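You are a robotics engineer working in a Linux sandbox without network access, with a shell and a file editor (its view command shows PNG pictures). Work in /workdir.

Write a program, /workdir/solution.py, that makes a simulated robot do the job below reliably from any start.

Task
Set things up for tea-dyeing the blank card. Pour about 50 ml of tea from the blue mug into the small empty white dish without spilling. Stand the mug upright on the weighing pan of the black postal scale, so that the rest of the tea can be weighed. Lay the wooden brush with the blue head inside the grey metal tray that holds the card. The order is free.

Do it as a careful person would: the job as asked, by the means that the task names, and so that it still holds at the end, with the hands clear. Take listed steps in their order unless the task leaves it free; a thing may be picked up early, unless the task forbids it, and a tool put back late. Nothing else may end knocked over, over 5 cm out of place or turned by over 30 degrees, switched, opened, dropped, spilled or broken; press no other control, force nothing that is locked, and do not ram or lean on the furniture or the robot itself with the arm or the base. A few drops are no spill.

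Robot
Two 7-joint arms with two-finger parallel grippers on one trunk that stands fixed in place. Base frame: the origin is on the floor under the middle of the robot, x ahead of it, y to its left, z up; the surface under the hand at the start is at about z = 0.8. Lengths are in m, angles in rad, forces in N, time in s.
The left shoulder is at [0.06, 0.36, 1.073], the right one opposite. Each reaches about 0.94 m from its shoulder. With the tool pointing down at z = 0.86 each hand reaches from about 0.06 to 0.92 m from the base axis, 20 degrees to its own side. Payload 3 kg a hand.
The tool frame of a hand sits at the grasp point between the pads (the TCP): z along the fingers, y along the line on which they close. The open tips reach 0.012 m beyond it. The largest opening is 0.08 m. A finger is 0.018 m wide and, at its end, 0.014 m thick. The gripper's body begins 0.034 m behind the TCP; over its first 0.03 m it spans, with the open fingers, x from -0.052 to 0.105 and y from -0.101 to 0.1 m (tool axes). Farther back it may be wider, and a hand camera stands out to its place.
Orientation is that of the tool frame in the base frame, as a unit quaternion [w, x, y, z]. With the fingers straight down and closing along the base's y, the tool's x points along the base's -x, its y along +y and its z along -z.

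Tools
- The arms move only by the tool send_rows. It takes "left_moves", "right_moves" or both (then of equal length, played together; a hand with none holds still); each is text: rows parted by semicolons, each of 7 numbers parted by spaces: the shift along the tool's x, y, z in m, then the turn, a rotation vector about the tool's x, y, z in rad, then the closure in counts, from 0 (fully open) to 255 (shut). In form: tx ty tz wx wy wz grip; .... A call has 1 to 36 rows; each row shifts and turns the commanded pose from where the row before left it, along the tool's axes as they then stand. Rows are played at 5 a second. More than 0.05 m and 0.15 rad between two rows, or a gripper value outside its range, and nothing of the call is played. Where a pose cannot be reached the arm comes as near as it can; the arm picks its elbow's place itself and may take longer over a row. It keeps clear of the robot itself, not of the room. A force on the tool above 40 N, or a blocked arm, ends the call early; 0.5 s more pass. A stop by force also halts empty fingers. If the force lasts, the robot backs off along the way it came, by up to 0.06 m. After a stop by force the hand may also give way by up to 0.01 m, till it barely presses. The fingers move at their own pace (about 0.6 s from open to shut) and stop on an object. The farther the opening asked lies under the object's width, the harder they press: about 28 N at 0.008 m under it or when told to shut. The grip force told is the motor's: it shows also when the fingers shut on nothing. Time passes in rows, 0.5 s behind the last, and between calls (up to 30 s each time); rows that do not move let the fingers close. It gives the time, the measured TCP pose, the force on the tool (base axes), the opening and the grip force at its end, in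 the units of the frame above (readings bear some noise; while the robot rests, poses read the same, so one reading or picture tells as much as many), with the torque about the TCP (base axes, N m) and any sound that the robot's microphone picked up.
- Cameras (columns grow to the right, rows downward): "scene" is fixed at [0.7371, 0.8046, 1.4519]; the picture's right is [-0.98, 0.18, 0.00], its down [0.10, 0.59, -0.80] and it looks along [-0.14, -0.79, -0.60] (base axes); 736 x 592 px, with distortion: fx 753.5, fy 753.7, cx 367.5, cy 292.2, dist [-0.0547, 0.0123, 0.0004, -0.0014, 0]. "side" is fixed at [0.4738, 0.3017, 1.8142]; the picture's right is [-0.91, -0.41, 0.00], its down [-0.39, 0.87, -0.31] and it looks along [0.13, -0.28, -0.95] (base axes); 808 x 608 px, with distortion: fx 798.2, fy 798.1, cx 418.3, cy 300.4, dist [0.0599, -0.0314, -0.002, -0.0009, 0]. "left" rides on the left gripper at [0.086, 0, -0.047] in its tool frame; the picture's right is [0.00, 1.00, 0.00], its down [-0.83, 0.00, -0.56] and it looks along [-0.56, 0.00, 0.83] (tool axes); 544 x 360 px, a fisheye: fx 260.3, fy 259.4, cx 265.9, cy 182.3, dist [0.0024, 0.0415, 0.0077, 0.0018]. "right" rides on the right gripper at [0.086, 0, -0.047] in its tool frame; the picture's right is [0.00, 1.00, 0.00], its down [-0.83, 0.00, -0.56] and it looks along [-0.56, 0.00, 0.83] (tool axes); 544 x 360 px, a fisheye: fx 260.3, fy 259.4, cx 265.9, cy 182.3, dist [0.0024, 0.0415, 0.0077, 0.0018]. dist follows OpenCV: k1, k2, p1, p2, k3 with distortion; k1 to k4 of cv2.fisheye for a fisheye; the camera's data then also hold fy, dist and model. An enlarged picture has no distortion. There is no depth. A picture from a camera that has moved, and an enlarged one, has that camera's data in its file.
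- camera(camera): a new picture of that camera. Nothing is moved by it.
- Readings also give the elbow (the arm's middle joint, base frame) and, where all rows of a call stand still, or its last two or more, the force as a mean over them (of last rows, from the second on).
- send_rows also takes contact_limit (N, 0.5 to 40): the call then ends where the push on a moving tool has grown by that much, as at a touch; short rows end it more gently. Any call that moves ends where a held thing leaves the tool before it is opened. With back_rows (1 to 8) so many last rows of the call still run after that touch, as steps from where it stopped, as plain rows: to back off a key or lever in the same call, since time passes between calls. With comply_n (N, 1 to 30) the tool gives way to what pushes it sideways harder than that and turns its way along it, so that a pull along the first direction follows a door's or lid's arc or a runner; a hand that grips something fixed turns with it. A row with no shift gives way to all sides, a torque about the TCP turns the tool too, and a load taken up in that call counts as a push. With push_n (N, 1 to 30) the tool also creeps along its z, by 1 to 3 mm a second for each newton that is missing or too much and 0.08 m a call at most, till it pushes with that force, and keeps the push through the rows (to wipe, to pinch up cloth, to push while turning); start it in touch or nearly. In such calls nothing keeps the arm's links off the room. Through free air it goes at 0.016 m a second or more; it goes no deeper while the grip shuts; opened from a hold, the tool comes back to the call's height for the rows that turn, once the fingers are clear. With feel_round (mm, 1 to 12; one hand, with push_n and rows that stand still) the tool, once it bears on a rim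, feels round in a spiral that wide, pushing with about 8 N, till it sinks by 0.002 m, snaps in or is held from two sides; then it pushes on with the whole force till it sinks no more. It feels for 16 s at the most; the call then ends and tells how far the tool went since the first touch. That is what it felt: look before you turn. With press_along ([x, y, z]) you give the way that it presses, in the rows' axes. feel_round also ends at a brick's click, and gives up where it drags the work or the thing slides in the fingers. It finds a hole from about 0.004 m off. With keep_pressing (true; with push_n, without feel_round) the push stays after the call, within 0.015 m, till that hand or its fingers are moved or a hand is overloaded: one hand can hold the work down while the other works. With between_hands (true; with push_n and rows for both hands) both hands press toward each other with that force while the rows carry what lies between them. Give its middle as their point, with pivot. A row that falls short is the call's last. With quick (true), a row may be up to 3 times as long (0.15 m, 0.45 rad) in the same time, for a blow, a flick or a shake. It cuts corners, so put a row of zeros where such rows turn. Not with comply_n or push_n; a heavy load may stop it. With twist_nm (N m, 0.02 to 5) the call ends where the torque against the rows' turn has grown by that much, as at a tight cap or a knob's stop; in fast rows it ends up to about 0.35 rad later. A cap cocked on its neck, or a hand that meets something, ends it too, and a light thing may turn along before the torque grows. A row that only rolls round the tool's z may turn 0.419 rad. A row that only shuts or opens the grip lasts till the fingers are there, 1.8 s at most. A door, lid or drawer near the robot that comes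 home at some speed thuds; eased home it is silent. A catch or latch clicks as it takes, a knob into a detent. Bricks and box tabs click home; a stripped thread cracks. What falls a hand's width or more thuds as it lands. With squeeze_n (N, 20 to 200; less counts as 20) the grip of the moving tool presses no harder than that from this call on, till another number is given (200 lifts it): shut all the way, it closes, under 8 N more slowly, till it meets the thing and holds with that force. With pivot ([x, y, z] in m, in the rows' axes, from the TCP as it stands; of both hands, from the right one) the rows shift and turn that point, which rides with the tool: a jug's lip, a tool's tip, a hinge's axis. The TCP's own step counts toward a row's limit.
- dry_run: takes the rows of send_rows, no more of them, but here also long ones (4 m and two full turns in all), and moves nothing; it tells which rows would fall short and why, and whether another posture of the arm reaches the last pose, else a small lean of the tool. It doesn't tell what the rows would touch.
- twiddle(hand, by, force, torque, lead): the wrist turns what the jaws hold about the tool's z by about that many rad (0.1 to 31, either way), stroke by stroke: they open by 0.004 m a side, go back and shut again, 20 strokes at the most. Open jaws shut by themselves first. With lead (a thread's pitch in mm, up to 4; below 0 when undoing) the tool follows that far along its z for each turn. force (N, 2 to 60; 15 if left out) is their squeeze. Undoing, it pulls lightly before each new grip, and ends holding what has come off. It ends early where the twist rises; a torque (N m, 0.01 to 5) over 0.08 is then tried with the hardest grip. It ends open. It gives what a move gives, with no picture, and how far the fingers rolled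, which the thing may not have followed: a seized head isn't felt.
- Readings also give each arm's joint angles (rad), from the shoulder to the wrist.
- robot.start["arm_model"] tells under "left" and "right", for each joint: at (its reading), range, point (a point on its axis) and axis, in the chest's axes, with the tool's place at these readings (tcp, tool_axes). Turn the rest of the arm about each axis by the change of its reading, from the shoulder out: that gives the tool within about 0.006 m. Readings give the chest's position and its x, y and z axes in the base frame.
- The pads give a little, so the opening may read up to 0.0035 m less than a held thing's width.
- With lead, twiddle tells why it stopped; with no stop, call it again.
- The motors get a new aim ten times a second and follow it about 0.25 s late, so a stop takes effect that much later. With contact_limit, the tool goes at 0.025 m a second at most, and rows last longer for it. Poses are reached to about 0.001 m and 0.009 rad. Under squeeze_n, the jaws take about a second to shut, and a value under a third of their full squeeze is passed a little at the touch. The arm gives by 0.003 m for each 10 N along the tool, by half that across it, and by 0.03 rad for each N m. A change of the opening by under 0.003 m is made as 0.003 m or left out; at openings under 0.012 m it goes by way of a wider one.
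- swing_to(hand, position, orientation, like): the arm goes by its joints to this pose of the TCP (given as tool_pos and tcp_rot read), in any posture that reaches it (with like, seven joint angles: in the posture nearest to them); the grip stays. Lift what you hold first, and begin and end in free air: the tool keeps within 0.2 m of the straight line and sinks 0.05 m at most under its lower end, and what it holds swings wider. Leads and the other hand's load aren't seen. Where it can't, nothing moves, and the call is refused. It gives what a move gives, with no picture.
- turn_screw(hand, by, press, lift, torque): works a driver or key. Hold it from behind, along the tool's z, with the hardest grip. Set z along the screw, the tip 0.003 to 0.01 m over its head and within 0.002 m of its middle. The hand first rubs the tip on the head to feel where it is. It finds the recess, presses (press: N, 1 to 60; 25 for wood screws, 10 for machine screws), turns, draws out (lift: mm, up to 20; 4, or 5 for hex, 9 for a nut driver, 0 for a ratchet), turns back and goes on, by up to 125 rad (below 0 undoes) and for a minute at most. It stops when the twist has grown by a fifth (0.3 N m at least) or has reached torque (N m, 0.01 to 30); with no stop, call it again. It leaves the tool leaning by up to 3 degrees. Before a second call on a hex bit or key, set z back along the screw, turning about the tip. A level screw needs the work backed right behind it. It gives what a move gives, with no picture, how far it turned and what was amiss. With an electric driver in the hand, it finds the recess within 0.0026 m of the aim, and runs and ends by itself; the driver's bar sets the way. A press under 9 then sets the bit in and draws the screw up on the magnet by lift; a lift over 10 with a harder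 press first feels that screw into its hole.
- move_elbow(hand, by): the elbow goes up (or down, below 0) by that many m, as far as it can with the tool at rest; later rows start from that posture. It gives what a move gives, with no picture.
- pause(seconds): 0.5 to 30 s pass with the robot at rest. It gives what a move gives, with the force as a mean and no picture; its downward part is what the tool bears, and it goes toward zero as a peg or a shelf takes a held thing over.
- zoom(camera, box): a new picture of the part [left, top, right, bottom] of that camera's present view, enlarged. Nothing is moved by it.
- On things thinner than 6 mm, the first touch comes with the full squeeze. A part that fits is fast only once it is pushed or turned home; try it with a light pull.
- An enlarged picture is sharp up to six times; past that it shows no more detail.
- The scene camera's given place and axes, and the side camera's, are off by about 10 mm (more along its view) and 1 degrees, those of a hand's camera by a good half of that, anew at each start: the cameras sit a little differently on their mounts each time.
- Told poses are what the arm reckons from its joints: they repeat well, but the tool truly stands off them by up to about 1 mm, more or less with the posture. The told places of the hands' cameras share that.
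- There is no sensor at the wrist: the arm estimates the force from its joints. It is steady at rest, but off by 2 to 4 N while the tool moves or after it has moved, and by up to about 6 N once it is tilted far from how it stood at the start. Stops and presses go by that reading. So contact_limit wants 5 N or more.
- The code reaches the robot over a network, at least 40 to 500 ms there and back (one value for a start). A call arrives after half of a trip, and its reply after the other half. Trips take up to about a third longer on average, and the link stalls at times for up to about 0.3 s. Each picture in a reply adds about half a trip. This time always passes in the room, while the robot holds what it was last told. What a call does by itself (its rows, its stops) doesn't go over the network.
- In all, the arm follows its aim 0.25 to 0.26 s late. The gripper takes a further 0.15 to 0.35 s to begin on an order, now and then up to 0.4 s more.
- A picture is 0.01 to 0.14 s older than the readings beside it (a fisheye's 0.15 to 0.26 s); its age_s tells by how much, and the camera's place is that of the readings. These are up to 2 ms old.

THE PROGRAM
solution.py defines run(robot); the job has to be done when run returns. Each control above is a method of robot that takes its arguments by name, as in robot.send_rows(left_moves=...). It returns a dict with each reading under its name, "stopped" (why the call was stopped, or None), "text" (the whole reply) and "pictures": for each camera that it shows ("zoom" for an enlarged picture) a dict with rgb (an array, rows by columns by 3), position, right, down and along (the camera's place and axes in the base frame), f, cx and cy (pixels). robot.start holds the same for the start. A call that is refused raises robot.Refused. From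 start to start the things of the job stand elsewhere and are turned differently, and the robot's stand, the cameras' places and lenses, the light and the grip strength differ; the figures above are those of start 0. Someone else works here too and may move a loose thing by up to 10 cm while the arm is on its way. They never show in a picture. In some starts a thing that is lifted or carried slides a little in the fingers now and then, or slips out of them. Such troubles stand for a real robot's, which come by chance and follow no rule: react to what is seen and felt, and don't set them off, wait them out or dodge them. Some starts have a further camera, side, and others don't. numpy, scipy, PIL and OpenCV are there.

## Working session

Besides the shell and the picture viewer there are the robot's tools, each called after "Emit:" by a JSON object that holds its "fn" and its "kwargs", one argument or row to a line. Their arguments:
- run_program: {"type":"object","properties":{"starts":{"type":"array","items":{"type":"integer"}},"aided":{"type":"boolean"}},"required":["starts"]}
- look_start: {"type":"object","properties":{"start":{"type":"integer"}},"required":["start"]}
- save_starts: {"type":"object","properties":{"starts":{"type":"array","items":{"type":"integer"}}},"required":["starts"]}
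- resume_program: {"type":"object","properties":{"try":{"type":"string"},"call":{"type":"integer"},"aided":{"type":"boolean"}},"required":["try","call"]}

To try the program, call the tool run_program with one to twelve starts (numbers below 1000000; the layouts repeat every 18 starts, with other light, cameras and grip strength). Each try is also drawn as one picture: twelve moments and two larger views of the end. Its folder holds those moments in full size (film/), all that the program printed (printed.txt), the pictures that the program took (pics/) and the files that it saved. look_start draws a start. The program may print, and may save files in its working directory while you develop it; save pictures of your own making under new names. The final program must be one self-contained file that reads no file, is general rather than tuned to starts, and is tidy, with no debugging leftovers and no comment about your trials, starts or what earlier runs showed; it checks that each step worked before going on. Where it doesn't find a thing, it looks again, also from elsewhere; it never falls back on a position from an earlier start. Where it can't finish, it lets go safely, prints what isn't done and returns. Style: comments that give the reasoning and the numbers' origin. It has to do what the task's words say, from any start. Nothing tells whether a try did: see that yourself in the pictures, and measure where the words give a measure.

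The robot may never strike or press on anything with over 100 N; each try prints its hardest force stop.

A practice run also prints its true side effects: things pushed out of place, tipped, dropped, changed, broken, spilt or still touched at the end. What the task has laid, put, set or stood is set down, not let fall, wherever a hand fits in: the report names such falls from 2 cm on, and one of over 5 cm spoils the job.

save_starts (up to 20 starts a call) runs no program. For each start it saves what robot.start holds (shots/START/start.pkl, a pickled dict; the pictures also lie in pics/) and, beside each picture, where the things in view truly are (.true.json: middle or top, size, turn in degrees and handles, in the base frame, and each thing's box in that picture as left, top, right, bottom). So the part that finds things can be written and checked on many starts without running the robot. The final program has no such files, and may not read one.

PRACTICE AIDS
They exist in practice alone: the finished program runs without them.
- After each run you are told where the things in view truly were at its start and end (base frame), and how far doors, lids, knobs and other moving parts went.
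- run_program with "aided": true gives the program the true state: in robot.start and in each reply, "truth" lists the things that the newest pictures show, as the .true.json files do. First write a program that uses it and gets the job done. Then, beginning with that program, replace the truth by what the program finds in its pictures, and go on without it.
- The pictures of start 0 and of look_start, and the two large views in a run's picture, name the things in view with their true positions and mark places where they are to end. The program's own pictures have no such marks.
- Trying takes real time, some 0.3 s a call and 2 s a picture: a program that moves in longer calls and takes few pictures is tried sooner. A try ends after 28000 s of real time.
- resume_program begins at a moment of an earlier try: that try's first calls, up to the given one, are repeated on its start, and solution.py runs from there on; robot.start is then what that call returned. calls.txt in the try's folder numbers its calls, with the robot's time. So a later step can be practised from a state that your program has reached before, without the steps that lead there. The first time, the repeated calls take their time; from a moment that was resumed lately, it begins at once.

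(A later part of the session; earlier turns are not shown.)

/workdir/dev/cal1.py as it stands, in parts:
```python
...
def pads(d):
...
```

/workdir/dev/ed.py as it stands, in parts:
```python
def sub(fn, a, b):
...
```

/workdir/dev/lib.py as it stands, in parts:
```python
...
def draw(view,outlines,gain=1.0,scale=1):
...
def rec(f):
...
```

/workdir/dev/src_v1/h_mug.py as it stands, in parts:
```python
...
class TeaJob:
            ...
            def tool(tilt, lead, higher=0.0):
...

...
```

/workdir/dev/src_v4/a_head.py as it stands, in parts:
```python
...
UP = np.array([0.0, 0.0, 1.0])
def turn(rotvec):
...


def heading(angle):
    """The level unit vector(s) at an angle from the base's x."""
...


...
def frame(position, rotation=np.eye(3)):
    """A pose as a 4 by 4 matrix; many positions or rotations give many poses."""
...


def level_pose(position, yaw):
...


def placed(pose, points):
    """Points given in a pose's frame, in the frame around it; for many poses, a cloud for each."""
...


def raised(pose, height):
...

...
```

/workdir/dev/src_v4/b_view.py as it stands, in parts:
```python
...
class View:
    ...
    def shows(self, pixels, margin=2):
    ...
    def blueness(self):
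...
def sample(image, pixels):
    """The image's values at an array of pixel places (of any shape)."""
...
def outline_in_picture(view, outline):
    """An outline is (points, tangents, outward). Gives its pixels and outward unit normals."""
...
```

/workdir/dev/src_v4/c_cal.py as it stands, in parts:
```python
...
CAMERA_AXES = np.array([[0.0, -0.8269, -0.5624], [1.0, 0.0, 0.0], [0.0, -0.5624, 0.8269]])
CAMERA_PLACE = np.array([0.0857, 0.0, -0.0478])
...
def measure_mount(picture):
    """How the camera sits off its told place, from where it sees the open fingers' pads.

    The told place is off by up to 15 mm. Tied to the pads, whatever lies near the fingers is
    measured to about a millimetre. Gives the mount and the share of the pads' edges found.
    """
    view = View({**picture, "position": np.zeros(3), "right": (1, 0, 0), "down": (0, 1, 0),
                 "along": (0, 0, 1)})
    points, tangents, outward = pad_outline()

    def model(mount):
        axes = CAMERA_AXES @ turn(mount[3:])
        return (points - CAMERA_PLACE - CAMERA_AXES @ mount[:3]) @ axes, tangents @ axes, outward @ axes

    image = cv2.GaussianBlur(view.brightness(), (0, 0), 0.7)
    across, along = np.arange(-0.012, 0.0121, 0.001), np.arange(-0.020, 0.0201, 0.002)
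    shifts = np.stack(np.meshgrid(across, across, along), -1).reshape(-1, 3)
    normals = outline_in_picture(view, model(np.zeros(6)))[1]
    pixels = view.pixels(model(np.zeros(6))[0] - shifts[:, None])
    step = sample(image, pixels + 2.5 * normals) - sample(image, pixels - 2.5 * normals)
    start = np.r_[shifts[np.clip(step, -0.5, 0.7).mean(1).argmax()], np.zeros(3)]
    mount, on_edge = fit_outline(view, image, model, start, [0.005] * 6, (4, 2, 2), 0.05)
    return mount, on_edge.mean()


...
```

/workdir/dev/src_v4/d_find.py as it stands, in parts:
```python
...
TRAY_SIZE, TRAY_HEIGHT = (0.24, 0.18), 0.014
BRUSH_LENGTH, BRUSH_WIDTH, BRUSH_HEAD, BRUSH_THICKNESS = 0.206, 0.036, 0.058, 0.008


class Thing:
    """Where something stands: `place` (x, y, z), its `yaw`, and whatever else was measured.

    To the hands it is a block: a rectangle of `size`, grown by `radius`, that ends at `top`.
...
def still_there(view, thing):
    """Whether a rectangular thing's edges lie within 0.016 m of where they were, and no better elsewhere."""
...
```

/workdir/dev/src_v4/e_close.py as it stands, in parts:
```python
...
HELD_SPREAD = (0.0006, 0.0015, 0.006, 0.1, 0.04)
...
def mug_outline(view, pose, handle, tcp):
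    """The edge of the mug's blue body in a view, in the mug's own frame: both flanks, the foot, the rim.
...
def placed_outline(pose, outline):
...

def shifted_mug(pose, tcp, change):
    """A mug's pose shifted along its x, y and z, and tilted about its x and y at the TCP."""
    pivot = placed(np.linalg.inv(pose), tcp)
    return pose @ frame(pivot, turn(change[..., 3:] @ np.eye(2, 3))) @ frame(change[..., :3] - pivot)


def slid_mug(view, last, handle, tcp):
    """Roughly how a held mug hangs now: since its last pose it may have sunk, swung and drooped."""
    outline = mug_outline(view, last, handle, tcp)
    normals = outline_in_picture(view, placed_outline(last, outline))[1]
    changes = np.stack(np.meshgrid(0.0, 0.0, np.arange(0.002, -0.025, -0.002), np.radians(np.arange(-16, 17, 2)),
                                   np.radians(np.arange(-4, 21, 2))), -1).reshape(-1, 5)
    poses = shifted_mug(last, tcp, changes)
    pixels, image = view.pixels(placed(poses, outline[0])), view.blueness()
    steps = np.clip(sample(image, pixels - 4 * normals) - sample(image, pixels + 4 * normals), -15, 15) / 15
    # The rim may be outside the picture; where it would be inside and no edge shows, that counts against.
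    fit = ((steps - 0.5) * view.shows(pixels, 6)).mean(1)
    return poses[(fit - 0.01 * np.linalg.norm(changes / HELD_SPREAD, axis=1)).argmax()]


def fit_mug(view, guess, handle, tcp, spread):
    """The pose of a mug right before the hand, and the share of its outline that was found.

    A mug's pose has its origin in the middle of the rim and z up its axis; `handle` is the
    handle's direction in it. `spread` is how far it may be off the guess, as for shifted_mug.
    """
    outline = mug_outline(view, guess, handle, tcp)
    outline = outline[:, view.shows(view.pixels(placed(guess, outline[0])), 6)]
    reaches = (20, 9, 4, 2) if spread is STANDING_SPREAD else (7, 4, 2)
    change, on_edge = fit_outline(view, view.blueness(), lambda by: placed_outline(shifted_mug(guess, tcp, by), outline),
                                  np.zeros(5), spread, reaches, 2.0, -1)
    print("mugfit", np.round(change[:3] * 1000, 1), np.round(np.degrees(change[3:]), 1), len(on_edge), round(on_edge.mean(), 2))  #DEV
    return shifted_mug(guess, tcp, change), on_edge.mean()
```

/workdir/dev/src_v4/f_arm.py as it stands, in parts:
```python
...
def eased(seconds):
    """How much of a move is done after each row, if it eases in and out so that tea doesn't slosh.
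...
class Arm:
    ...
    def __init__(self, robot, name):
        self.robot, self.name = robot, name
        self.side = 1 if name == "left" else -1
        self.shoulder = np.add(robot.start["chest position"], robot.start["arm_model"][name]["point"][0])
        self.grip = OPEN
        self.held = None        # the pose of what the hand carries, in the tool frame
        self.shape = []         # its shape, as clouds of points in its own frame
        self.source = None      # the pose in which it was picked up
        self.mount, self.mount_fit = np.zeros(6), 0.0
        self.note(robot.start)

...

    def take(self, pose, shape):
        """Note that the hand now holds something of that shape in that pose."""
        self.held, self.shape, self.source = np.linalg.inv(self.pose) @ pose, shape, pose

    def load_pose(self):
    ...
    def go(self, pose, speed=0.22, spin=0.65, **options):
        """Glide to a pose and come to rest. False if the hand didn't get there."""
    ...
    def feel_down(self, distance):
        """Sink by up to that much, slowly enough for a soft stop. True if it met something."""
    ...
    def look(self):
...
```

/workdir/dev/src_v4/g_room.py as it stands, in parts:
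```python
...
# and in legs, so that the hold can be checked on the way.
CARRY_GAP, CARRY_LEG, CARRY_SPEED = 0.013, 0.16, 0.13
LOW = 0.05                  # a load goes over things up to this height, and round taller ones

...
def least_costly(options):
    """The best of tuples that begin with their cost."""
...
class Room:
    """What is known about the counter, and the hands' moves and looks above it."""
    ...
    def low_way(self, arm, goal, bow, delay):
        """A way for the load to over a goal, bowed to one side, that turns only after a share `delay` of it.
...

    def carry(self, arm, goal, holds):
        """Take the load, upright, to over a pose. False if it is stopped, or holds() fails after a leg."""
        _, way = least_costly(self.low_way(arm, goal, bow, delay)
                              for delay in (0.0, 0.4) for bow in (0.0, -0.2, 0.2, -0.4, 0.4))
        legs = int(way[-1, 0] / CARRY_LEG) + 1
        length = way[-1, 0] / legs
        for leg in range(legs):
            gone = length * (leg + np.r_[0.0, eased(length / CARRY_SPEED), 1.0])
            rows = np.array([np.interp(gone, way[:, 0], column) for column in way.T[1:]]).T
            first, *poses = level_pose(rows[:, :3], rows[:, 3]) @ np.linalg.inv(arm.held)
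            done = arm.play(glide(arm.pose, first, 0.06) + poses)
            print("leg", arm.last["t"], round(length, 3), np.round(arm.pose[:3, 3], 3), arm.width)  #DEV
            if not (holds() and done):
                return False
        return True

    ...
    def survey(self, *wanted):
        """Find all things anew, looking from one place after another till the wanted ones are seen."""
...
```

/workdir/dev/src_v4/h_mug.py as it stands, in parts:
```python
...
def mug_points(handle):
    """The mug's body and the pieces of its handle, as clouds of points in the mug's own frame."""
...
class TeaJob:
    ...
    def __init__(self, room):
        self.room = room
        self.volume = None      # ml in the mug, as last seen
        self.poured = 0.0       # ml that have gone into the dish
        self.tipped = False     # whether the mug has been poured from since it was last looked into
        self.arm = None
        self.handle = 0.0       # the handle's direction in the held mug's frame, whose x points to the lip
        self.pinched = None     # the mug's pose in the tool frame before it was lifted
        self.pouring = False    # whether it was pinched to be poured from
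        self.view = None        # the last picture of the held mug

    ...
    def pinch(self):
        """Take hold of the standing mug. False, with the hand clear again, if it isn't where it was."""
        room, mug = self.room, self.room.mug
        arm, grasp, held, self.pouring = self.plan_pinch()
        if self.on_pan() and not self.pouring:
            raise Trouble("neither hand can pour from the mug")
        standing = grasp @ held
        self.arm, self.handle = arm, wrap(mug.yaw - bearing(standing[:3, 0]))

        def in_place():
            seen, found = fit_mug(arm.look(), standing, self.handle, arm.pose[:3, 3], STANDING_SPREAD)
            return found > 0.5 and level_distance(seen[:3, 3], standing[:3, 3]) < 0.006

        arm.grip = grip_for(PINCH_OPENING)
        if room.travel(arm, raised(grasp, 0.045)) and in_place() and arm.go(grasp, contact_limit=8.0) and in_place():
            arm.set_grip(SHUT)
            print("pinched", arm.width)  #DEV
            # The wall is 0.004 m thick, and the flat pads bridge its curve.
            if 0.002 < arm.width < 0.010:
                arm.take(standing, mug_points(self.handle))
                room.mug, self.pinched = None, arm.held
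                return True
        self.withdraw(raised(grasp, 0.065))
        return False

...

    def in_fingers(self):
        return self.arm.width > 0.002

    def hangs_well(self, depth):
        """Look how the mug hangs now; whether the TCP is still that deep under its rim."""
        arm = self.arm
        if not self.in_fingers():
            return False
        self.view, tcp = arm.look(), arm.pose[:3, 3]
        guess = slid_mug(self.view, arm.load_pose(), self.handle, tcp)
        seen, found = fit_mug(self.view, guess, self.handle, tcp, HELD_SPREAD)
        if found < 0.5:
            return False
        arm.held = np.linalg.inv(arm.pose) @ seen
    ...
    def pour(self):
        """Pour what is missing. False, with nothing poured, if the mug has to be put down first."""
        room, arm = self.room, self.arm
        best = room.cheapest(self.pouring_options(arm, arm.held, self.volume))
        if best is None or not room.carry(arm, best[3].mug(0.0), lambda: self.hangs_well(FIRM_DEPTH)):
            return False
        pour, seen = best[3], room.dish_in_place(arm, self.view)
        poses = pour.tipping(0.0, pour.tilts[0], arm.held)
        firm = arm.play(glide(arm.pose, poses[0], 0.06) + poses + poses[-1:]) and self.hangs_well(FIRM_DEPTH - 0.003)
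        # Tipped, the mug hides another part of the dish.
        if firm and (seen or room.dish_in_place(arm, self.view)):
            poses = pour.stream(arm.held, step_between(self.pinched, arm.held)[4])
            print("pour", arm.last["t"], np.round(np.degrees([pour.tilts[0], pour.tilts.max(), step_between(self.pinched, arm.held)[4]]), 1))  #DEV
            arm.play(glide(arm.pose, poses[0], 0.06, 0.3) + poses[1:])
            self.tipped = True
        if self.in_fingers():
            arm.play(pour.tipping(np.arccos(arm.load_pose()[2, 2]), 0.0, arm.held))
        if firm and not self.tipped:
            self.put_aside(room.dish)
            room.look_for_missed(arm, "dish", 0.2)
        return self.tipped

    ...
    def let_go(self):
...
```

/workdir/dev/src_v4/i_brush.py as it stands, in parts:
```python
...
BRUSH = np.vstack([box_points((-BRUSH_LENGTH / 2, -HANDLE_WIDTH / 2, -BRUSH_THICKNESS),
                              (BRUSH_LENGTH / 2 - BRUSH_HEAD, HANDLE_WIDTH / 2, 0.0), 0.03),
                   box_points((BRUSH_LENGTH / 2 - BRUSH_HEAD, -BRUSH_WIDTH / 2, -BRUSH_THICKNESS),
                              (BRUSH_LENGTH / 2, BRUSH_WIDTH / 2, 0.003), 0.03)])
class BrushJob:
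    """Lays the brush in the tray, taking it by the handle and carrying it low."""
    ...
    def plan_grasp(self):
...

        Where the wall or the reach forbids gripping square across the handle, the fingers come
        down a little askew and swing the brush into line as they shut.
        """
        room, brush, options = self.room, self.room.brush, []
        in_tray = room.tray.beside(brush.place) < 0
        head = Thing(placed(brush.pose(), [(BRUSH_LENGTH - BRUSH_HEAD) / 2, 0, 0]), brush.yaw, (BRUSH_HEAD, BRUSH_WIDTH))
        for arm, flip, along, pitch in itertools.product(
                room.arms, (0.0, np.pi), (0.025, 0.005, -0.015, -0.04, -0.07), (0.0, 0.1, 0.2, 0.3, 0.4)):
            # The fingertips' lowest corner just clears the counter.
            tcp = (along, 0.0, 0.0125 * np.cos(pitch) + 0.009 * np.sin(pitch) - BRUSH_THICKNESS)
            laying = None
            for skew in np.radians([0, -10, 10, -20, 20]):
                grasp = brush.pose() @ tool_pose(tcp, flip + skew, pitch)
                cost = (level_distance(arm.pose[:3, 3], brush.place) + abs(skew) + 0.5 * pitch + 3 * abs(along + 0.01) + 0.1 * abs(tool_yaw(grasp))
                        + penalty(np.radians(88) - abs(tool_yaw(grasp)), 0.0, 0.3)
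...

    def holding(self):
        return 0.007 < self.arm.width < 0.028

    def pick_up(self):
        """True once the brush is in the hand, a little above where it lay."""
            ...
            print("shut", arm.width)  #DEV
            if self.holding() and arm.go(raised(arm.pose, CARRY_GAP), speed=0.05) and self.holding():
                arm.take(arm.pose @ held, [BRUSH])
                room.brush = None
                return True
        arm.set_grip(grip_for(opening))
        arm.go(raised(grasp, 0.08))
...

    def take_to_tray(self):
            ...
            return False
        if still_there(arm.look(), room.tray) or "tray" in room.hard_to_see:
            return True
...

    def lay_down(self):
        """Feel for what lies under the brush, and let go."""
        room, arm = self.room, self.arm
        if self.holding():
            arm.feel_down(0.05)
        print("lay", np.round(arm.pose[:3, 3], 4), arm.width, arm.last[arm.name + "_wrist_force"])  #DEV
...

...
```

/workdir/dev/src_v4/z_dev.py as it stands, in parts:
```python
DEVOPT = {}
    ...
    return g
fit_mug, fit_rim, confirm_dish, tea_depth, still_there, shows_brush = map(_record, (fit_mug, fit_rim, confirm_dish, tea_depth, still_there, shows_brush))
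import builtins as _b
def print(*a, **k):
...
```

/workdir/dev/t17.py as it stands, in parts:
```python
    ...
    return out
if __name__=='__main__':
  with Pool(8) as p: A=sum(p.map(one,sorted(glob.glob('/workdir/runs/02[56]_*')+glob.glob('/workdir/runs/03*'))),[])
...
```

View /workdir/dev/m.png

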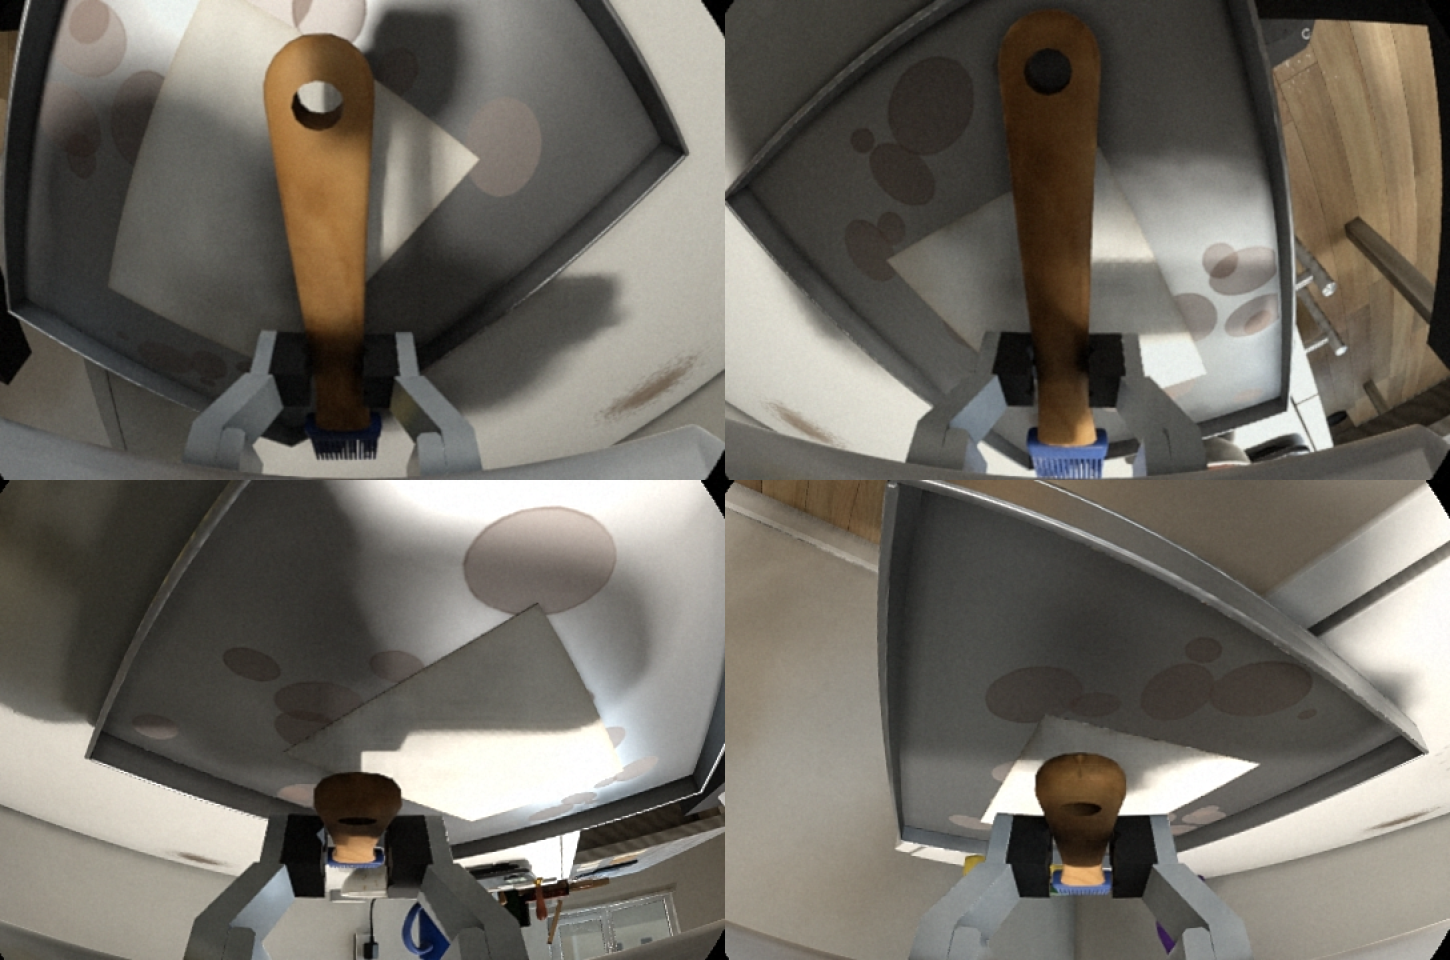

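```bash
cd /workdir/dev
cat > t20.py <<'E'
from lib import *
import time
HANDLE = np.array([(-0.095, 0.0082), (-0.045, 0.0075), (-0.015, 0.0075), (0.005, 0.0085), (0.025, 0.0102), (0.04, 0.0118)])
def brush_outline():
    tail, neck, tip = -BRUSH_LENGTH / 2, BRUSH_LENGTH / 2 - BRUSH_HEAD, BRUSH_LENGTH / 2
    x, y = np.eye(3)[:2]
    rows=[]; sign=[]
    for side in (1,-1):
        for at in np.arange(-0.09,0.041,0.01):
            rows.append(((at, side*np.interp(at,*HANDLE.T), -0.001), x, side*y)); sign.append(1)
        for at in np.linspace(neck+0.005,tip-0.005,4):
            rows.append(((at, side*0.0175, 0.001), x, side*y)); sign.append(-1)
    for a in np.radians(np.arange(120,241,15)):
        rows.append(((tail+0.008)*x+0.008*heading(a)-0.001*UP, heading(a+np.pi/2), heading(a))); sign.append(1)
    for at in np.linspace(-0.009,0.009,6):
        rows.append(((neck,at,0.0), y, x)); sign.append(1)
        rows.append(((tip,at*1.6,-0.002), y, x)); sign.append(-1)
    return np.stack(rows,1), np.array(sign)
OUT,SIGN=brush_outline()
def hang(view,last,tcp):
    normals=outline_in_picture(view,placed_outline(last,OUT))[1]
    changes=np.stack(np.meshgrid(np.arange(-0.008,0.0081,0.002),[-0.001,0,0.001],np.arange(0.003,-0.0081,-0.001),0.0,np.radians(np.arange(-30,30.1,1.5))),-1).reshape(-1,5)
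    poses=shifted_mug(last,tcp,changes)
    pixels=view.pixels(placed(poses,OUT[0]))
    lg=np.log(view.balanced+8); image=lg[...,0]-lg[...,2]
    steps=np.clip(SIGN*(sample(image,pixels-2.5*normals)-sample(image,pixels+2.5*normals))/0.6,-1,1)
    fit=((steps-0.3)*view.shows(pixels,4)).mean(1)
    k=(fit-0.004*np.linalg.norm(changes/[0.003,0.001,0.003,1,0.1],axis=1)).argmax()
    return poses[k],changes[k],fit[k]
def nominal(view):
    pts=view.hiding[0]; A=np.c_[BRUSH,np.ones(len(BRUSH))]
    M=np.linalg.lstsq(A,pts,rcond=None)[0].T
    return np.vstack([M,[0,0,0,1]])
def toolpose(view):
    p=view.picture; axes=np.array([p['right'],p['down'],p['along']]).T
    R=axes@np.linalg.inv(CAMERA_AXES); return frame(np.array(p['position'])-R@CAMERA_PLACE,R)
if __name__=='__main__':
    ims=[]
    for f in sorted(sum([glob.glob('/workdir/runs/%s_*/rec*still_there.pkl'%r) for r in sys.argv[1:]],[])):
        v,a=rec(f)
        if not v.hiding or len(v.hiding)!=1 or len(v.hiding[0])!=len(BRUSH): continue
        last=nominal(v); tool=toolpose(v); t=time.time()
        pose,ch,fit=hang(v,last,tool[:3,3])
        g=placed(np.linalg.inv(last),tool[:3,3])
        low=placed(pose,BRUSH)[:,2].min()-placed(last,BRUSH)[:,2].min()
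        P(f[14:-16],'grip',np.round(g*1000),'flip',int(np.dot(tool[:3,0],last[:3,0])>0),'pitch %.2f'%np.arccos(min(1,-tool[2,2])),np.round(ch[:3]*1000),np.degrees(ch[4]).round(1),'low %.0f'%(low*1000),round(fit,2),round(time.time()-t,2))
        im=draw(v,[placed(last,OUT[0]),placed(pose,OUT[0])],1.3,2)[:,270:800]
        cv2.putText(im,f[23:33],(5,25),0,0.8,(255,255,0),2); ims.append(im)
    while len(ims)%7: ims.append(0*ims[0])
    m=np.vstack([np.hstack(ims[k:k+7]) for k in range(0,len(ims),7)]); cv2.imwrite('m.png',cv2.resize(m,None,fx=0.55,fy=0.55,interpolation=cv2.INTER_AREA))
E
python3 t20.py 033
```

```text
033_start7200/rec28 grip [-70.  -1.   6.] flip 0 pitch 0.11 [-8. -1. -1.] 0.0 low -1 0.5 0.25
033_start7201/rec23 grip [5. 1. 5.] flip 1 pitch 0.10 [ 2.  1. -4.] -7.5 low -17 0.15 0.2
033_start7202/rec20 grip [-70.   1.   7.] flip 0 pitch 0.40 [-6.  0. -3.] 4.5 low -16 0.4 0.18
033_start7202/rec22 grip [-70.  -1.   7.] flip 0 pitch 0.40 [-8.  0. -2.] -1.5 low -3 0.47 0.18
033_start7203/rec20 grip [ 4. -0.  6.] flip 1 pitch 0.20 [ 0.  0. -1.] 0.0 low -1 0.49 0.19
033_start7204/rec22 grip [-15.   1.   5.] flip 0 pitch 0.01 [0. 1. 1.] -1.5 low -1 0.39 0.18
033_start7205/rec23 grip [-16.  -0.   5.] flip 0 pitch 0.02 [2. 0. 1.] 9.0 low -17 0.42 0.18
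033_start7205/rec25 grip [-15.   1.   5.] flip 0 pitch 0.01 [-2.  1.  1.] -1.5 low -1 0.48 0.2
033_start7206/rec22 grip [-14.   0.   4.] flip 0 pitch 0.01 [ 0.  0. -1.] 0.0 low -1 0.3 0.18
033_start7207/rec22 grip [25.  0.  6.] flip 1 pitch 0.20 [-6.  1. -2.] 16.5 low -22 0.08 0.19
033_start7208/rec23 grip [26.  0.  6.] flip 1 pitch 0.20 [4. 0. 0.] 0.0 low 0 0.57 0.17
033_start7209/rec22 grip [-15.  -1.   4.] flip 0 pitch 0.00 [-2. -1.  0.] -3.0 low -5 0.36 0.18
033_start7210/rec25 grip [26.  0.  6.] flip 1 pitch 0.30 [-4.  0. -2.] 0.0 low -2 0.48 0.17
033_start7211/rec21 grip [25.  1.  6.] flip 1 pitch 0.20 [-2.  1. -1.] 0.0 low -1 0.49 0.18
```

View /workdir/dev/m.png

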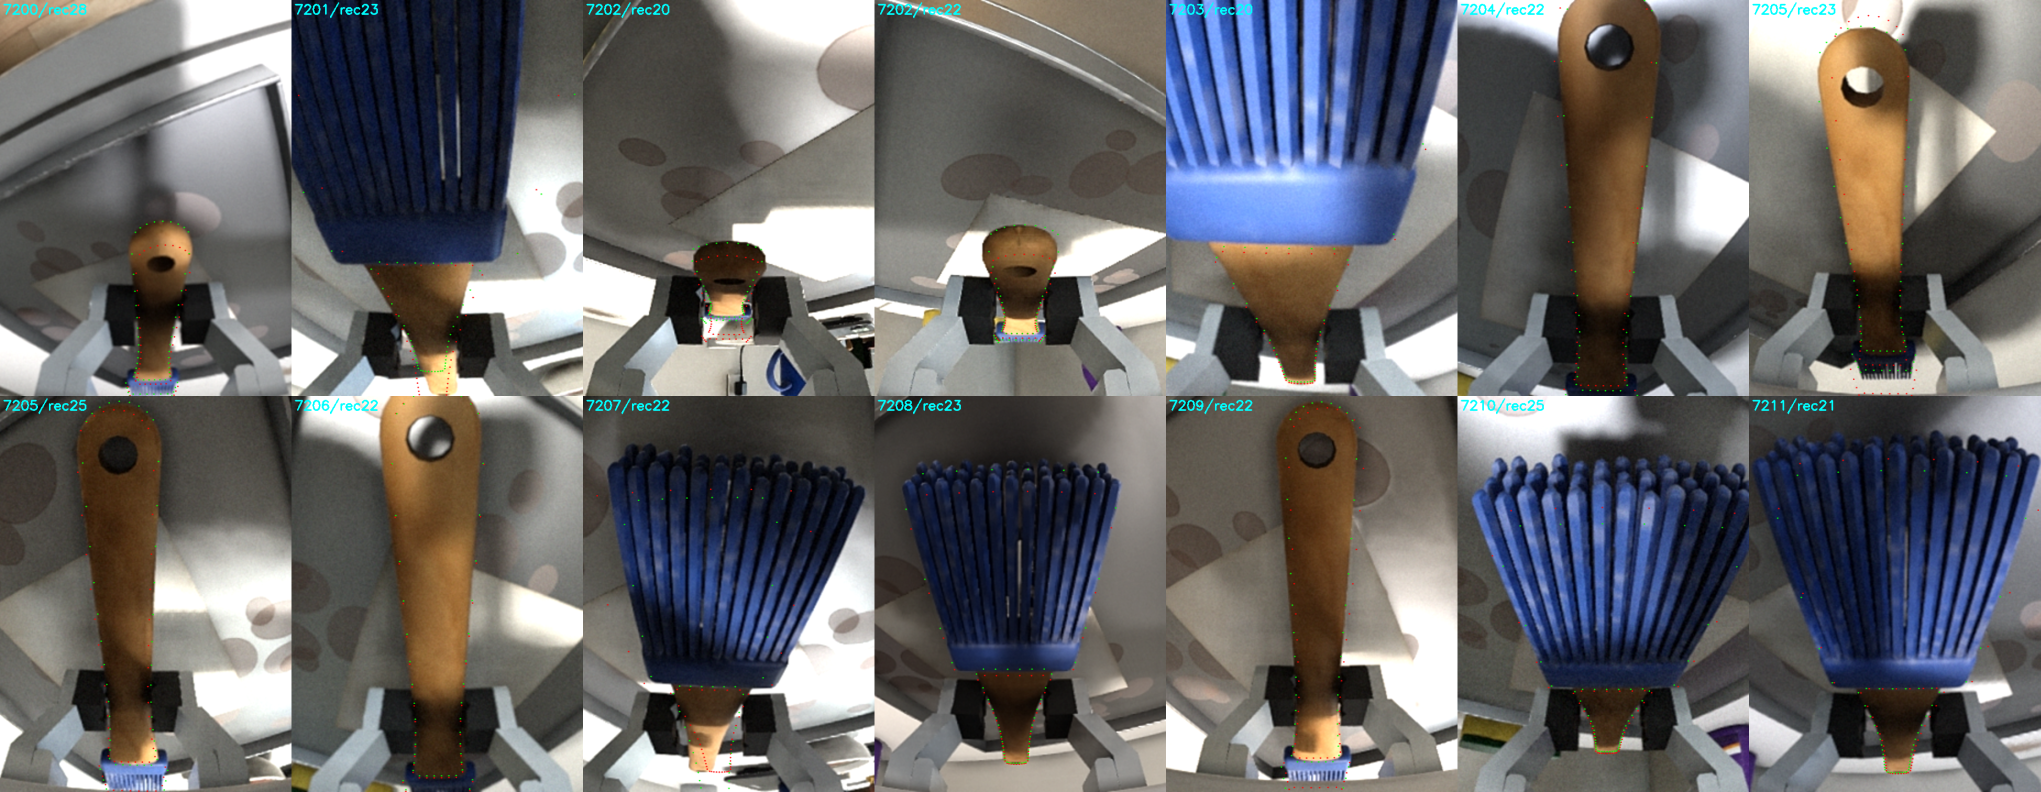

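```bash
cd /workdir/dev && python3 - <<'E'
from ed import sub
sub('e_close.py','''def shifted_mug(pose, tcp, change):
    """A mug's pose shifted along its x, y and z, and tilted about its x and y at the TCP."""
    pivot = placed(np.linalg.inv(pose), tcp)
    return pose @ frame(pivot, turn(change[..., 3:] @ np.eye(2, 3))) @ frame(change[..., :3] - pivot)


def slid_mug(view, last, handle, tcp):
    """Roughly how a held mug hangs now: since its last pose it may have sunk, swung and drooped."""
    outline = mug_outline(view, last, handle, tcp)
    normals = outline_in_picture(view, placed_outline(last, outline))[1]
    changes = np.stack(np.meshgrid(0.0, 0.0, np.arange(0.002, -0.025, -0.002), np.radians(np.arange(-16, 17, 2)),
                                   np.radians(np.arange(-4, 21, 2))), -1).reshape(-1, 5)
    poses = shifted_mug(last, tcp, changes)
    pixels, image = view.pixels(placed(poses, outline[0])), view.blueness()
    steps = np.clip(sample(image, pixels - 4 * normals) - sample(image, pixels + 4 * normals), -15, 15) / 15
    # The rim may be outside the picture; where it would be inside and no edge shows, that counts against.
    fit = ((steps - 0.5) * view.shows(pixels, 6)).mean(1)
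    return poses[(fit - 0.01 * np.linalg.norm(changes / HELD_SPREAD, axis=1)).argmax()]
''','''def shifted(pose, tcp, change):
    """A pose shifted along its x, y and z, and turned at the TCP about its x, y and, if given, z."""
    pivot = placed(np.linalg.inv(pose), tcp)
    rotvec = change[..., 3:] @ np.eye(change.shape[-1] - 3, 3)
    return pose @ frame(pivot, turn(rotvec)) @ frame(change[..., :3] - pivot)


def best_shifted(view, image, outline, last, tcp, tries, spread, width):
    """The pose near the `last` one in which an outline best lies along steps down in an image.

    `tries` lists the values to try for each number of a change. A step of 1 within `width` pixels
    to either side counts in full.
    """
    normals = width * outline_in_picture(view, placed_outline(last, outline))[1]
    changes = np.stack(np.meshgrid(*tries), -1).reshape(-1, len(tries))
    poses = shifted(last, tcp, changes)
    pixels = view.pixels(placed(poses, outline[0]))
    steps = np.clip(sample(image, pixels - normals) - sample(image, pixels + normals), -1, 1)
    # A part may be outside the picture; where it would be inside and no edge shows, that counts against.
    fit = ((steps - 0.5) * view.shows(pixels, width + 2)).mean(1)
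    best = (fit - 0.01 * np.linalg.norm(changes / spread, axis=1)).argmax()
    DEVOPT["fit"] = (changes[best], fit[best])  #DEV
    return poses[best]


def slid_mug(view, last, handle, tcp):
    """Roughly how a held mug hangs now: since its last pose it may have sunk, swung and drooped."""
    tries = (0.0, 0.0, np.arange(0.002, -0.025, -0.002), np.radians(np.arange(-16, 17, 2)),
             np.radians(np.arange(-4, 21, 2)))
    return best_shifted(view, view.blueness() / 15, mug_outline(view, last, handle, tcp), last, tcp, tries, HELD_SPREAD, 4)


def brush_outline():
    """The edges of the brush in its own frame; outward is where the picture turns from brown toward blue."""
    x, y = np.eye(3)[:2]
    rows = [((BRUSH_TAIL + 0.008) * x + 0.008 * heading(angle) - 0.001 * UP, heading(angle + np.pi / 2), heading(angle))
            for angle in np.radians(np.arange(120, 241, 15))]
    for side in (1, -1):
        rows += [((at, side * np.interp(at, *BRUSH_HANDLE.T), -0.001), x, side * y) for at in np.arange(-0.09, 0.041, 0.01)]
        rows += [((at, side * BRUSH_WIDTH / 2, 0.001), x, -side * y) for at in np.linspace(BRUSH_NECK + 0.005, 0.09, 4)]
    for aside in np.linspace(-0.009, 0.009, 6):
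        rows += [((BRUSH_NECK, aside, 0.0), y, x), ((BRUSH_TIP, 1.6 * aside, -0.002), y, -x)]
    return np.stack(rows, 1)


def held_brush(view, last, tcp, lifted):
    """The pose of the brush between the pads. Lying, it can be further along or askew; lifted, it can sink and tip."""
    red, _, blue = np.moveaxis(np.log(view.balanced + 8.0), -1, 0)
    if lifted:
        tries = (np.linspace(-0.002, 0.002, 3), 0.0, np.linspace(-0.006, 0.002, 9),
                 0.0, np.radians(np.arange(-24, 25)), np.radians(np.arange(-3, 4)))
    else:
        tries = (np.linspace(-0.012, 0.012, 25), np.linspace(-0.002, 0.002, 9), 0.0,
                 0.0, 0.0, np.radians(np.arange(-12, 12.1, 0.5)))
    return best_shifted(view, (red - blue) / 0.6, brush_outline(), last, tcp, tries, (0.005, 0.002, 0.005, 1, 0.15, 0.1), 2.5)
''')
sub('e_close.py','as for shifted_mug.','as for shifted().')
sub('e_close.py','placed_outline(shifted_mug(guess, tcp, by), outline)','placed_outline(shifted(guess, tcp, by), outline)')
sub('e_close.py','return shifted_mug(guess, tcp, change)','return shifted(guess, tcp, change)')
sub('d_find.py','''BRUSH_LENGTH, BRUSH_WIDTH, BRUSH_HEAD, BRUSH_THICKNESS = 0.206, 0.036, 0.058, 0.008
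''','''BRUSH_LENGTH, BRUSH_WIDTH, BRUSH_HEAD, BRUSH_THICKNESS = 0.206, 0.036, 0.058, 0.008
# Along the brush from its middle: its ends, where the head begins, and half the handle's width.
BRUSH_TAIL, BRUSH_NECK, BRUSH_TIP = -BRUSH_LENGTH / 2, BRUSH_LENGTH / 2 - BRUSH_HEAD, BRUSH_LENGTH / 2
BRUSH_HANDLE = np.array([(-0.095, 0.0082), (-0.045, 0.0075), (-0.015, 0.0075), (0.005, 0.0085), (0.025, 0.0102),
                         (0.04, 0.0118)])
''')
sub('z_dev.py','fit_mug, fit_rim, confirm_dish, tea_depth, still_there, shows_brush = map(_record, (fit_mug, fit_rim, confirm_dish, tea_depth, still_there, shows_brush))','fit_mug, fit_rim, confirm_dish, tea_depth, still_there, shows_brush, held_brush = map(_record, (fit_mug, fit_rim, confirm_dish, tea_depth, still_there, shows_brush, held_brush))')
E
grep -n shifted_mug src/* t15.py
cat > t21.py <<'E'
from lib import *
import time
from t20 import nominal, toolpose
ims=[]
for f in sorted(sum([glob.glob('/workdir/runs/%s_*/rec*still_there.pkl'%r) for r in sys.argv[1:]],[])):
    v,a=rec(f)
    if not v.hiding or len(v.hiding)!=1 or len(v.hiding[0])!=len(BRUSH): continue
    last=nominal(v); tool=toolpose(v); t=time.time()
    pose=held_brush(v,last,tool[:3,3],False); c0,f0=DEVOPT['fit']
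    pose=held_brush(v,pose,tool[:3,3],True); ch,fit=DEVOPT['fit']
    g=placed(np.linalg.inv(last),tool[:3,3])
    low=placed(pose,BRUSH)[:,2].min()-placed(last,BRUSH)[:,2].min()
    P(f[14:-16],'grip %3.0f'%(g[0]*1000),'flip',int(np.dot(tool[:3,0],last[:3,0])>0),'pitch %.1f'%np.arccos(min(1,-tool[2,2])),np.round(c0[:2]*1000,1),np.degrees(c0[5]).round(1),round(f0,2),'|',np.round(ch[[0,2]]*1000),np.degrees(ch[4:]).round(1),'low %.0f'%(low*1000),round(fit,2),round(time.time()-t,2))
E
python3 t21.py 030 031 033
```

```text
030_start5400/rec21 grip -69 flip 0 pitch 0.0 [-6.  0.] 0.5 0.25 | [0. 0.] [0. 0.] low 0 0.25 0.27
030_start5401/rec22 grip  23 flip 1 pitch 0.1 [ 3.  -0.5] 3.5 0.16 | [-2. -1.] [-1.  0.] low -3 0.18 0.22
030_start5402/rec21 grip -16 flip 0 pitch 0.0 [-5.  -0.5] 0.5 0.15 | [0. 0.] [0. 0.] low 0 0.15 0.24
030_start5403/rec20 grip  25 flip 1 pitch 0.1 [ 4.  -0.5] 0.0 0.2 | [-2. -1.] [0. 0.] low -1 0.23 0.22
030_start5404/rec21 grip -14 flip 0 pitch 0.0 [3.  0.5] 0.5 0.13 | [ 0. -1.] [3. 0.] low -6 0.3 0.22
030_start5405/rec22 grip -16 flip 0 pitch 0.0 [-3.  0.] 0.0 0.25 | [0. 0.] [0. 0.] low 0 0.25 0.22
030_start5406/rec20 grip -14 flip 0 pitch 0.0 [-2.  0.] 0.0 0.32 | [0. 1.] [0. 0.] low 1 0.35 0.24
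030_start5407/rec24 grip   6 flip 1 pitch 0.0 [-2.  2.] 5.5 0.12 | [0. 0.] [0. 0.] low 0 0.12 0.27
030_start5408/rec37 grip -41 flip 1 pitch 0.0 [3.  0.5] 0.0 0.28 | [0. 0.] [0. 0.] low 0 0.28 0.21
031_start5409/rec22 grip -16 flip 0 pitch 0.0 [-2.  0.] 1.0 0.25 | [0. 1.] [0. 0.] low 1 0.31 0.21
031_start5410/rec24 grip  25 flip 1 pitch 0.0 [ 3. -1.] 0.5 0.12 | [ 0. -1.] [-1.  0.] low -3 0.15 0.22
031_start5411/rec21 grip  24 flip 1 pitch 0.2 [-2.  -0.5] 0.0 0.31 | [-2. -1.] [0. 0.] low -1 0.33 0.21
031_start5412/rec21 grip -14 flip 1 pitch 0.0 [2. 0.] 0.0 0.16 | [ 0. -1.] [0. 0.] low -1 0.18 0.22
031_start5413/rec23 grip  25 flip 1 pitch 0.1 [5.  0.5] -0.5 0.33 | [-2. -2.] [0. 0.] low -2 0.35 0.2
031_start5414/rec22 grip -15 flip 1 pitch 0.0 [ 1. -1.] 1.0 0.18 | [-2. -1.] [2. 0.] low -5 0.22 0.22
031_start5415/rec21 grip -14 flip 0 pitch 0.0 [0. 1.] -1.0 0.25 | [0. 0.] [0. 0.] low 0 0.25 0.21
031_start5416/rec21 grip   6 flip 1 pitch 0.1 [2.  0.5] -0.5 0.23 | [-2. -2.] [-1.  0.] low -4 0.32 0.21
031_start5417/rec20 grip -14 flip 0 pitch 0.0 [-2.   0.5] 0.0 0.2 | [0. 0.] [0. 0.] low 0 0.2 0.21
033_start7200/rec28 grip -70 flip 0 pitch 0.1 [-9. -1.] 0.0 0.33 | [0. 0.] [1. 0.] low -2 0.36 0.2
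033_start7201/rec23 grip   5 flip 1 pitch 0.1 [ 0.  -0.5] 3.5 0.11 | [0. 0.] [1. 1.] low -2 0.14 0.26
033_start7202/rec20 grip -70 flip 0 pitch 0.4 [-6.   0.5] -0.5 -0.21 | [ 0. -3.] [5. 1.] low -18 0.19 0.21
033_start7202/rec22 grip -70 flip 0 pitch 0.4 [-12.   -0.5] 0.5 0.18 | [0. 0.] [-1.  0.] low -1 0.32 0.2
033_start7203/rec20 grip   4 flip 1 pitch 0.2 [ 3.  -0.5] -0.5 0.25 | [0. 0.] [0. 0.] low -0 0.25 0.22
033_start7204/rec22 grip -15 flip 0 pitch 0.0 [1. 1.] 0.0 0.25 | [0. 1.] [0. 0.] low 1 0.27 0.21
033_start7205/rec23 grip -16 flip 0 pitch 0.0 [3. 0.] 0.0 -0.02 | [0. 0.] [8. 0.] low -16 0.27 0.2
033_start7205/rec25 grip -15 flip 0 pitch 0.0 [-1.  1.] 0.0 0.36 | [0. 1.] [1. 0.] low -1 0.36 0.2
033_start7206/rec22 grip -14 flip 0 pitch 0.0 [-2.  0.] 1.0 0.26 | [0. 0.] [0. 0.] low -0 0.26 0.22
033_start7207/rec22 grip  25 flip 1 pitch 0.2 [2.  0.5] -6.0 0.17 | [0. 0.] [0. 0.] low 0 0.18 0.26
033_start7208/rec23 grip  26 flip 1 pitch 0.2 [3. 0.] -0.5 0.3 | [-2. -1.] [0. 0.] low -1 0.33 0.21
033_start7209/rec22 grip -15 flip 0 pitch 0.0 [-1.  -0.5] 1.0 0.27 | [ 0. -1.] [2. 0.] low -5 0.3 0.28
033_start7210/rec25 grip  26 flip 1 pitch 0.3 [5. 0.] -0.5 0.23 | [0. 0.] [0. 0.] low -0 0.23 0.21
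033_start7211/rec21 grip  25 flip 1 pitch 0.2 [1. 1.] 0.5 0.25 | [-2. -1.] [0. 0.] low -1 0.3 0.24
```

```bash
cd /workdir/dev && python3 - <<'E'
from ed import sub
sub('g_room.py','''    def carry(self, arm, goal, holds):
        """Take the load, upright, to over a pose. False if it is stopped, or holds() fails after a leg."""
        _, way = least_costly(self.low_way(arm, goal, bow, delay)
                              for delay in (0.0, 0.4) for bow in (0.0, -0.2, 0.2, -0.4, 0.4))
        legs = int(way[-1, 0] / CARRY_LEG) + 1
        length = way[-1, 0] / legs
        for leg in range(legs):
            gone = length * (leg + np.r_[0.0, eased(length / CARRY_SPEED), 1.0])
            rows = np.array([np.interp(gone, way[:, 0], column) for column in way.T[1:]]).T
            first, *poses = level_pose(rows[:, :3], rows[:, 3]) @ np.linalg.inv(arm.held)
''','''    def carry(self, arm, goal, holds):
        """Take the load, upright, to over a pose. False if it is stopped, or holds() fails after a leg.

        What holds() notes of the load's pose and shape in the hand is made up for in the next leg.
        """
        _, way = least_costly(self.low_way(arm, goal, bow, delay)
                              for delay in (0.0, 0.4) for bow in (0.0, -0.2, 0.2, -0.4, 0.4))
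        legs = int(way[-1, 0] / arm.leg) + 1
        length, lowest = way[-1, 0] / legs, np.vstack(arm.shape)[:, 2].min()
        for leg in range(legs):
            gone = length * (leg + np.r_[0.0, eased(length / CARRY_SPEED), 1.0])
            rows = np.array([np.interp(gone, way[:, 0], column) for column in way.T[1:]]).T
            rows[:, 2] += lowest - np.vstack(arm.shape)[:, 2].min()
            first, *poses = level_pose(rows[:, :3], rows[:, 3]) @ np.linalg.inv(arm.held)
''')
sub('g_room.py','''CARRY_GAP, CARRY_LEG, CARRY_SPEED = 0.013, 0.16, 0.13
''','''CARRY_GAP, CARRY_SPEED = 0.013, 0.13
MUG_LEG, BRUSH_LEG = 0.16, 0.06
''')
sub('f_arm.py','''        self.source = None      # the pose in which it was picked up
''','''        self.source = None      # the pose in which it was picked up
        self.leg = None         # how far it is carried between two looks at it
''')
sub('f_arm.py','''    def take(self, pose, shape):
        """Note that the hand now holds something of that shape in that pose."""
        self.held, self.shape, self.source = np.linalg.inv(self.pose) @ pose, shape, pose
''','''    def take(self, pose, shape, leg):
        """Note that the hand now holds something of that shape in that pose."""
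        self.held, self.shape, self.source, self.leg = np.linalg.inv(self.pose) @ pose, shape, pose, leg
''')
sub('h_mug.py','arm.take(standing, mug_points(self.handle))','arm.take(standing, mug_points(self.handle), MUG_LEG)')
sub('i_brush.py','''    def holding(self):
        return 0.007 < self.arm.width < 0.028
''','''    def in_fingers(self):
        return 0.007 < self.arm.width < 0.028

    def holding(self):
        """Whether the brush is still in the fingers. If it has tipped between them, that is noted in its shape."""
        arm = self.arm
        if self.in_fingers():
            self.view = arm.look()
            seen = held_brush(self.view, arm.load_pose(), arm.pose[:3, 3], True)
            arm.shape = [placed(np.linalg.inv(arm.load_pose()) @ seen, BRUSH)]
            print("  hangs", arm.last["t"], np.round(DEVOPT["fit"][0][:3] * 1000), np.round(np.degrees(DEVOPT["fit"][0][4:])), round(DEVOPT["fit"][1], 2), round((arm.shape[0][:, 2].min() + BRUSH_THICKNESS) * 1000), arm.width)  #DEV
        return self.in_fingers()
''')
sub('i_brush.py','''            if self.holding() and arm.go(raised(arm.pose, CARRY_GAP), speed=0.05) and self.holding():
                arm.take(arm.pose @ held, [BRUSH])
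                room.brush = None
                return True
''','''            if self.in_fingers():
                arm.take(held_brush(arm.look(), arm.pose @ held, arm.pose[:3, 3], False), [BRUSH], BRUSH_LEG)
                print("  lies", np.round(DEVOPT["fit"][0][:3] * 1000, 1), np.round(np.degrees(DEVOPT["fit"][0][5]), 1), round(DEVOPT["fit"][1], 2))  #DEV
                room.brush = None
                return arm.go(raised(arm.pose, CARRY_GAP), speed=0.05) and self.in_fingers()
''')
sub('i_brush.py','''        if still_there(arm.look(), room.tray) or''','''        if still_there(self.view, room.tray) or''')
sub('i_brush.py','''        if self.holding():
            arm.feel_down(0.05)''','''        if self.in_fingers():
            arm.feel_down(0.07)''')
sub('i_brush.py','''        self.arm = None

    def room_in_tray''','''        self.arm = None
        self.view = None        # the last picture of the held brush

    def room_in_tray''')
sub('i_brush.py','(0.025, 0.005, -0.015, -0.04, -0.07), (0.0','DEVOPT.get("along", (0.025, 0.005, -0.015, -0.04, -0.07)), (0.0')
E
cat > exp/hang.py <<'E'
def run(robot):
    np.set_printoptions(suppress=True, linewidth=200, legacy="1.25")
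    room = Room(robot)
    job = BrushJob(room)
    room.survey("brush", "tray")
    for along in (0.025, -0.015, 0.005, -0.07, 0.025, 0.005):
        DEVOPT["along"] = (along,)
        try:
            if not (job.pick_up() or (job.arm and job.arm.held is not None) or job.pick_up()):
                job.let_go(); continue
        except Trouble as t:
            print("trouble", t); continue
        arm = job.arm
        print("ALONG", along)
        base = raised(arm.pose, 0.03)
        first = None
        for k in range(8):
            arm.go(frame([-0.03 * (k % 2), 0, 0]) @ base, speed=0.03)
            if not job.holding():
                print("OUT"); break
        arm.go(raised(base, -0.02))
        job.lay_down()
E
cat x.sh; ./x.sh hang "DEVOPT.update(record=True)"
```

```text
#!/bin/bash
cd /workdir/dev; cat src/[a-z]_*.py exp/$1.py > /workdir/solution.py; shift; for l in "$@"; do echo "$l" >> /workdir/solution.py; done
```

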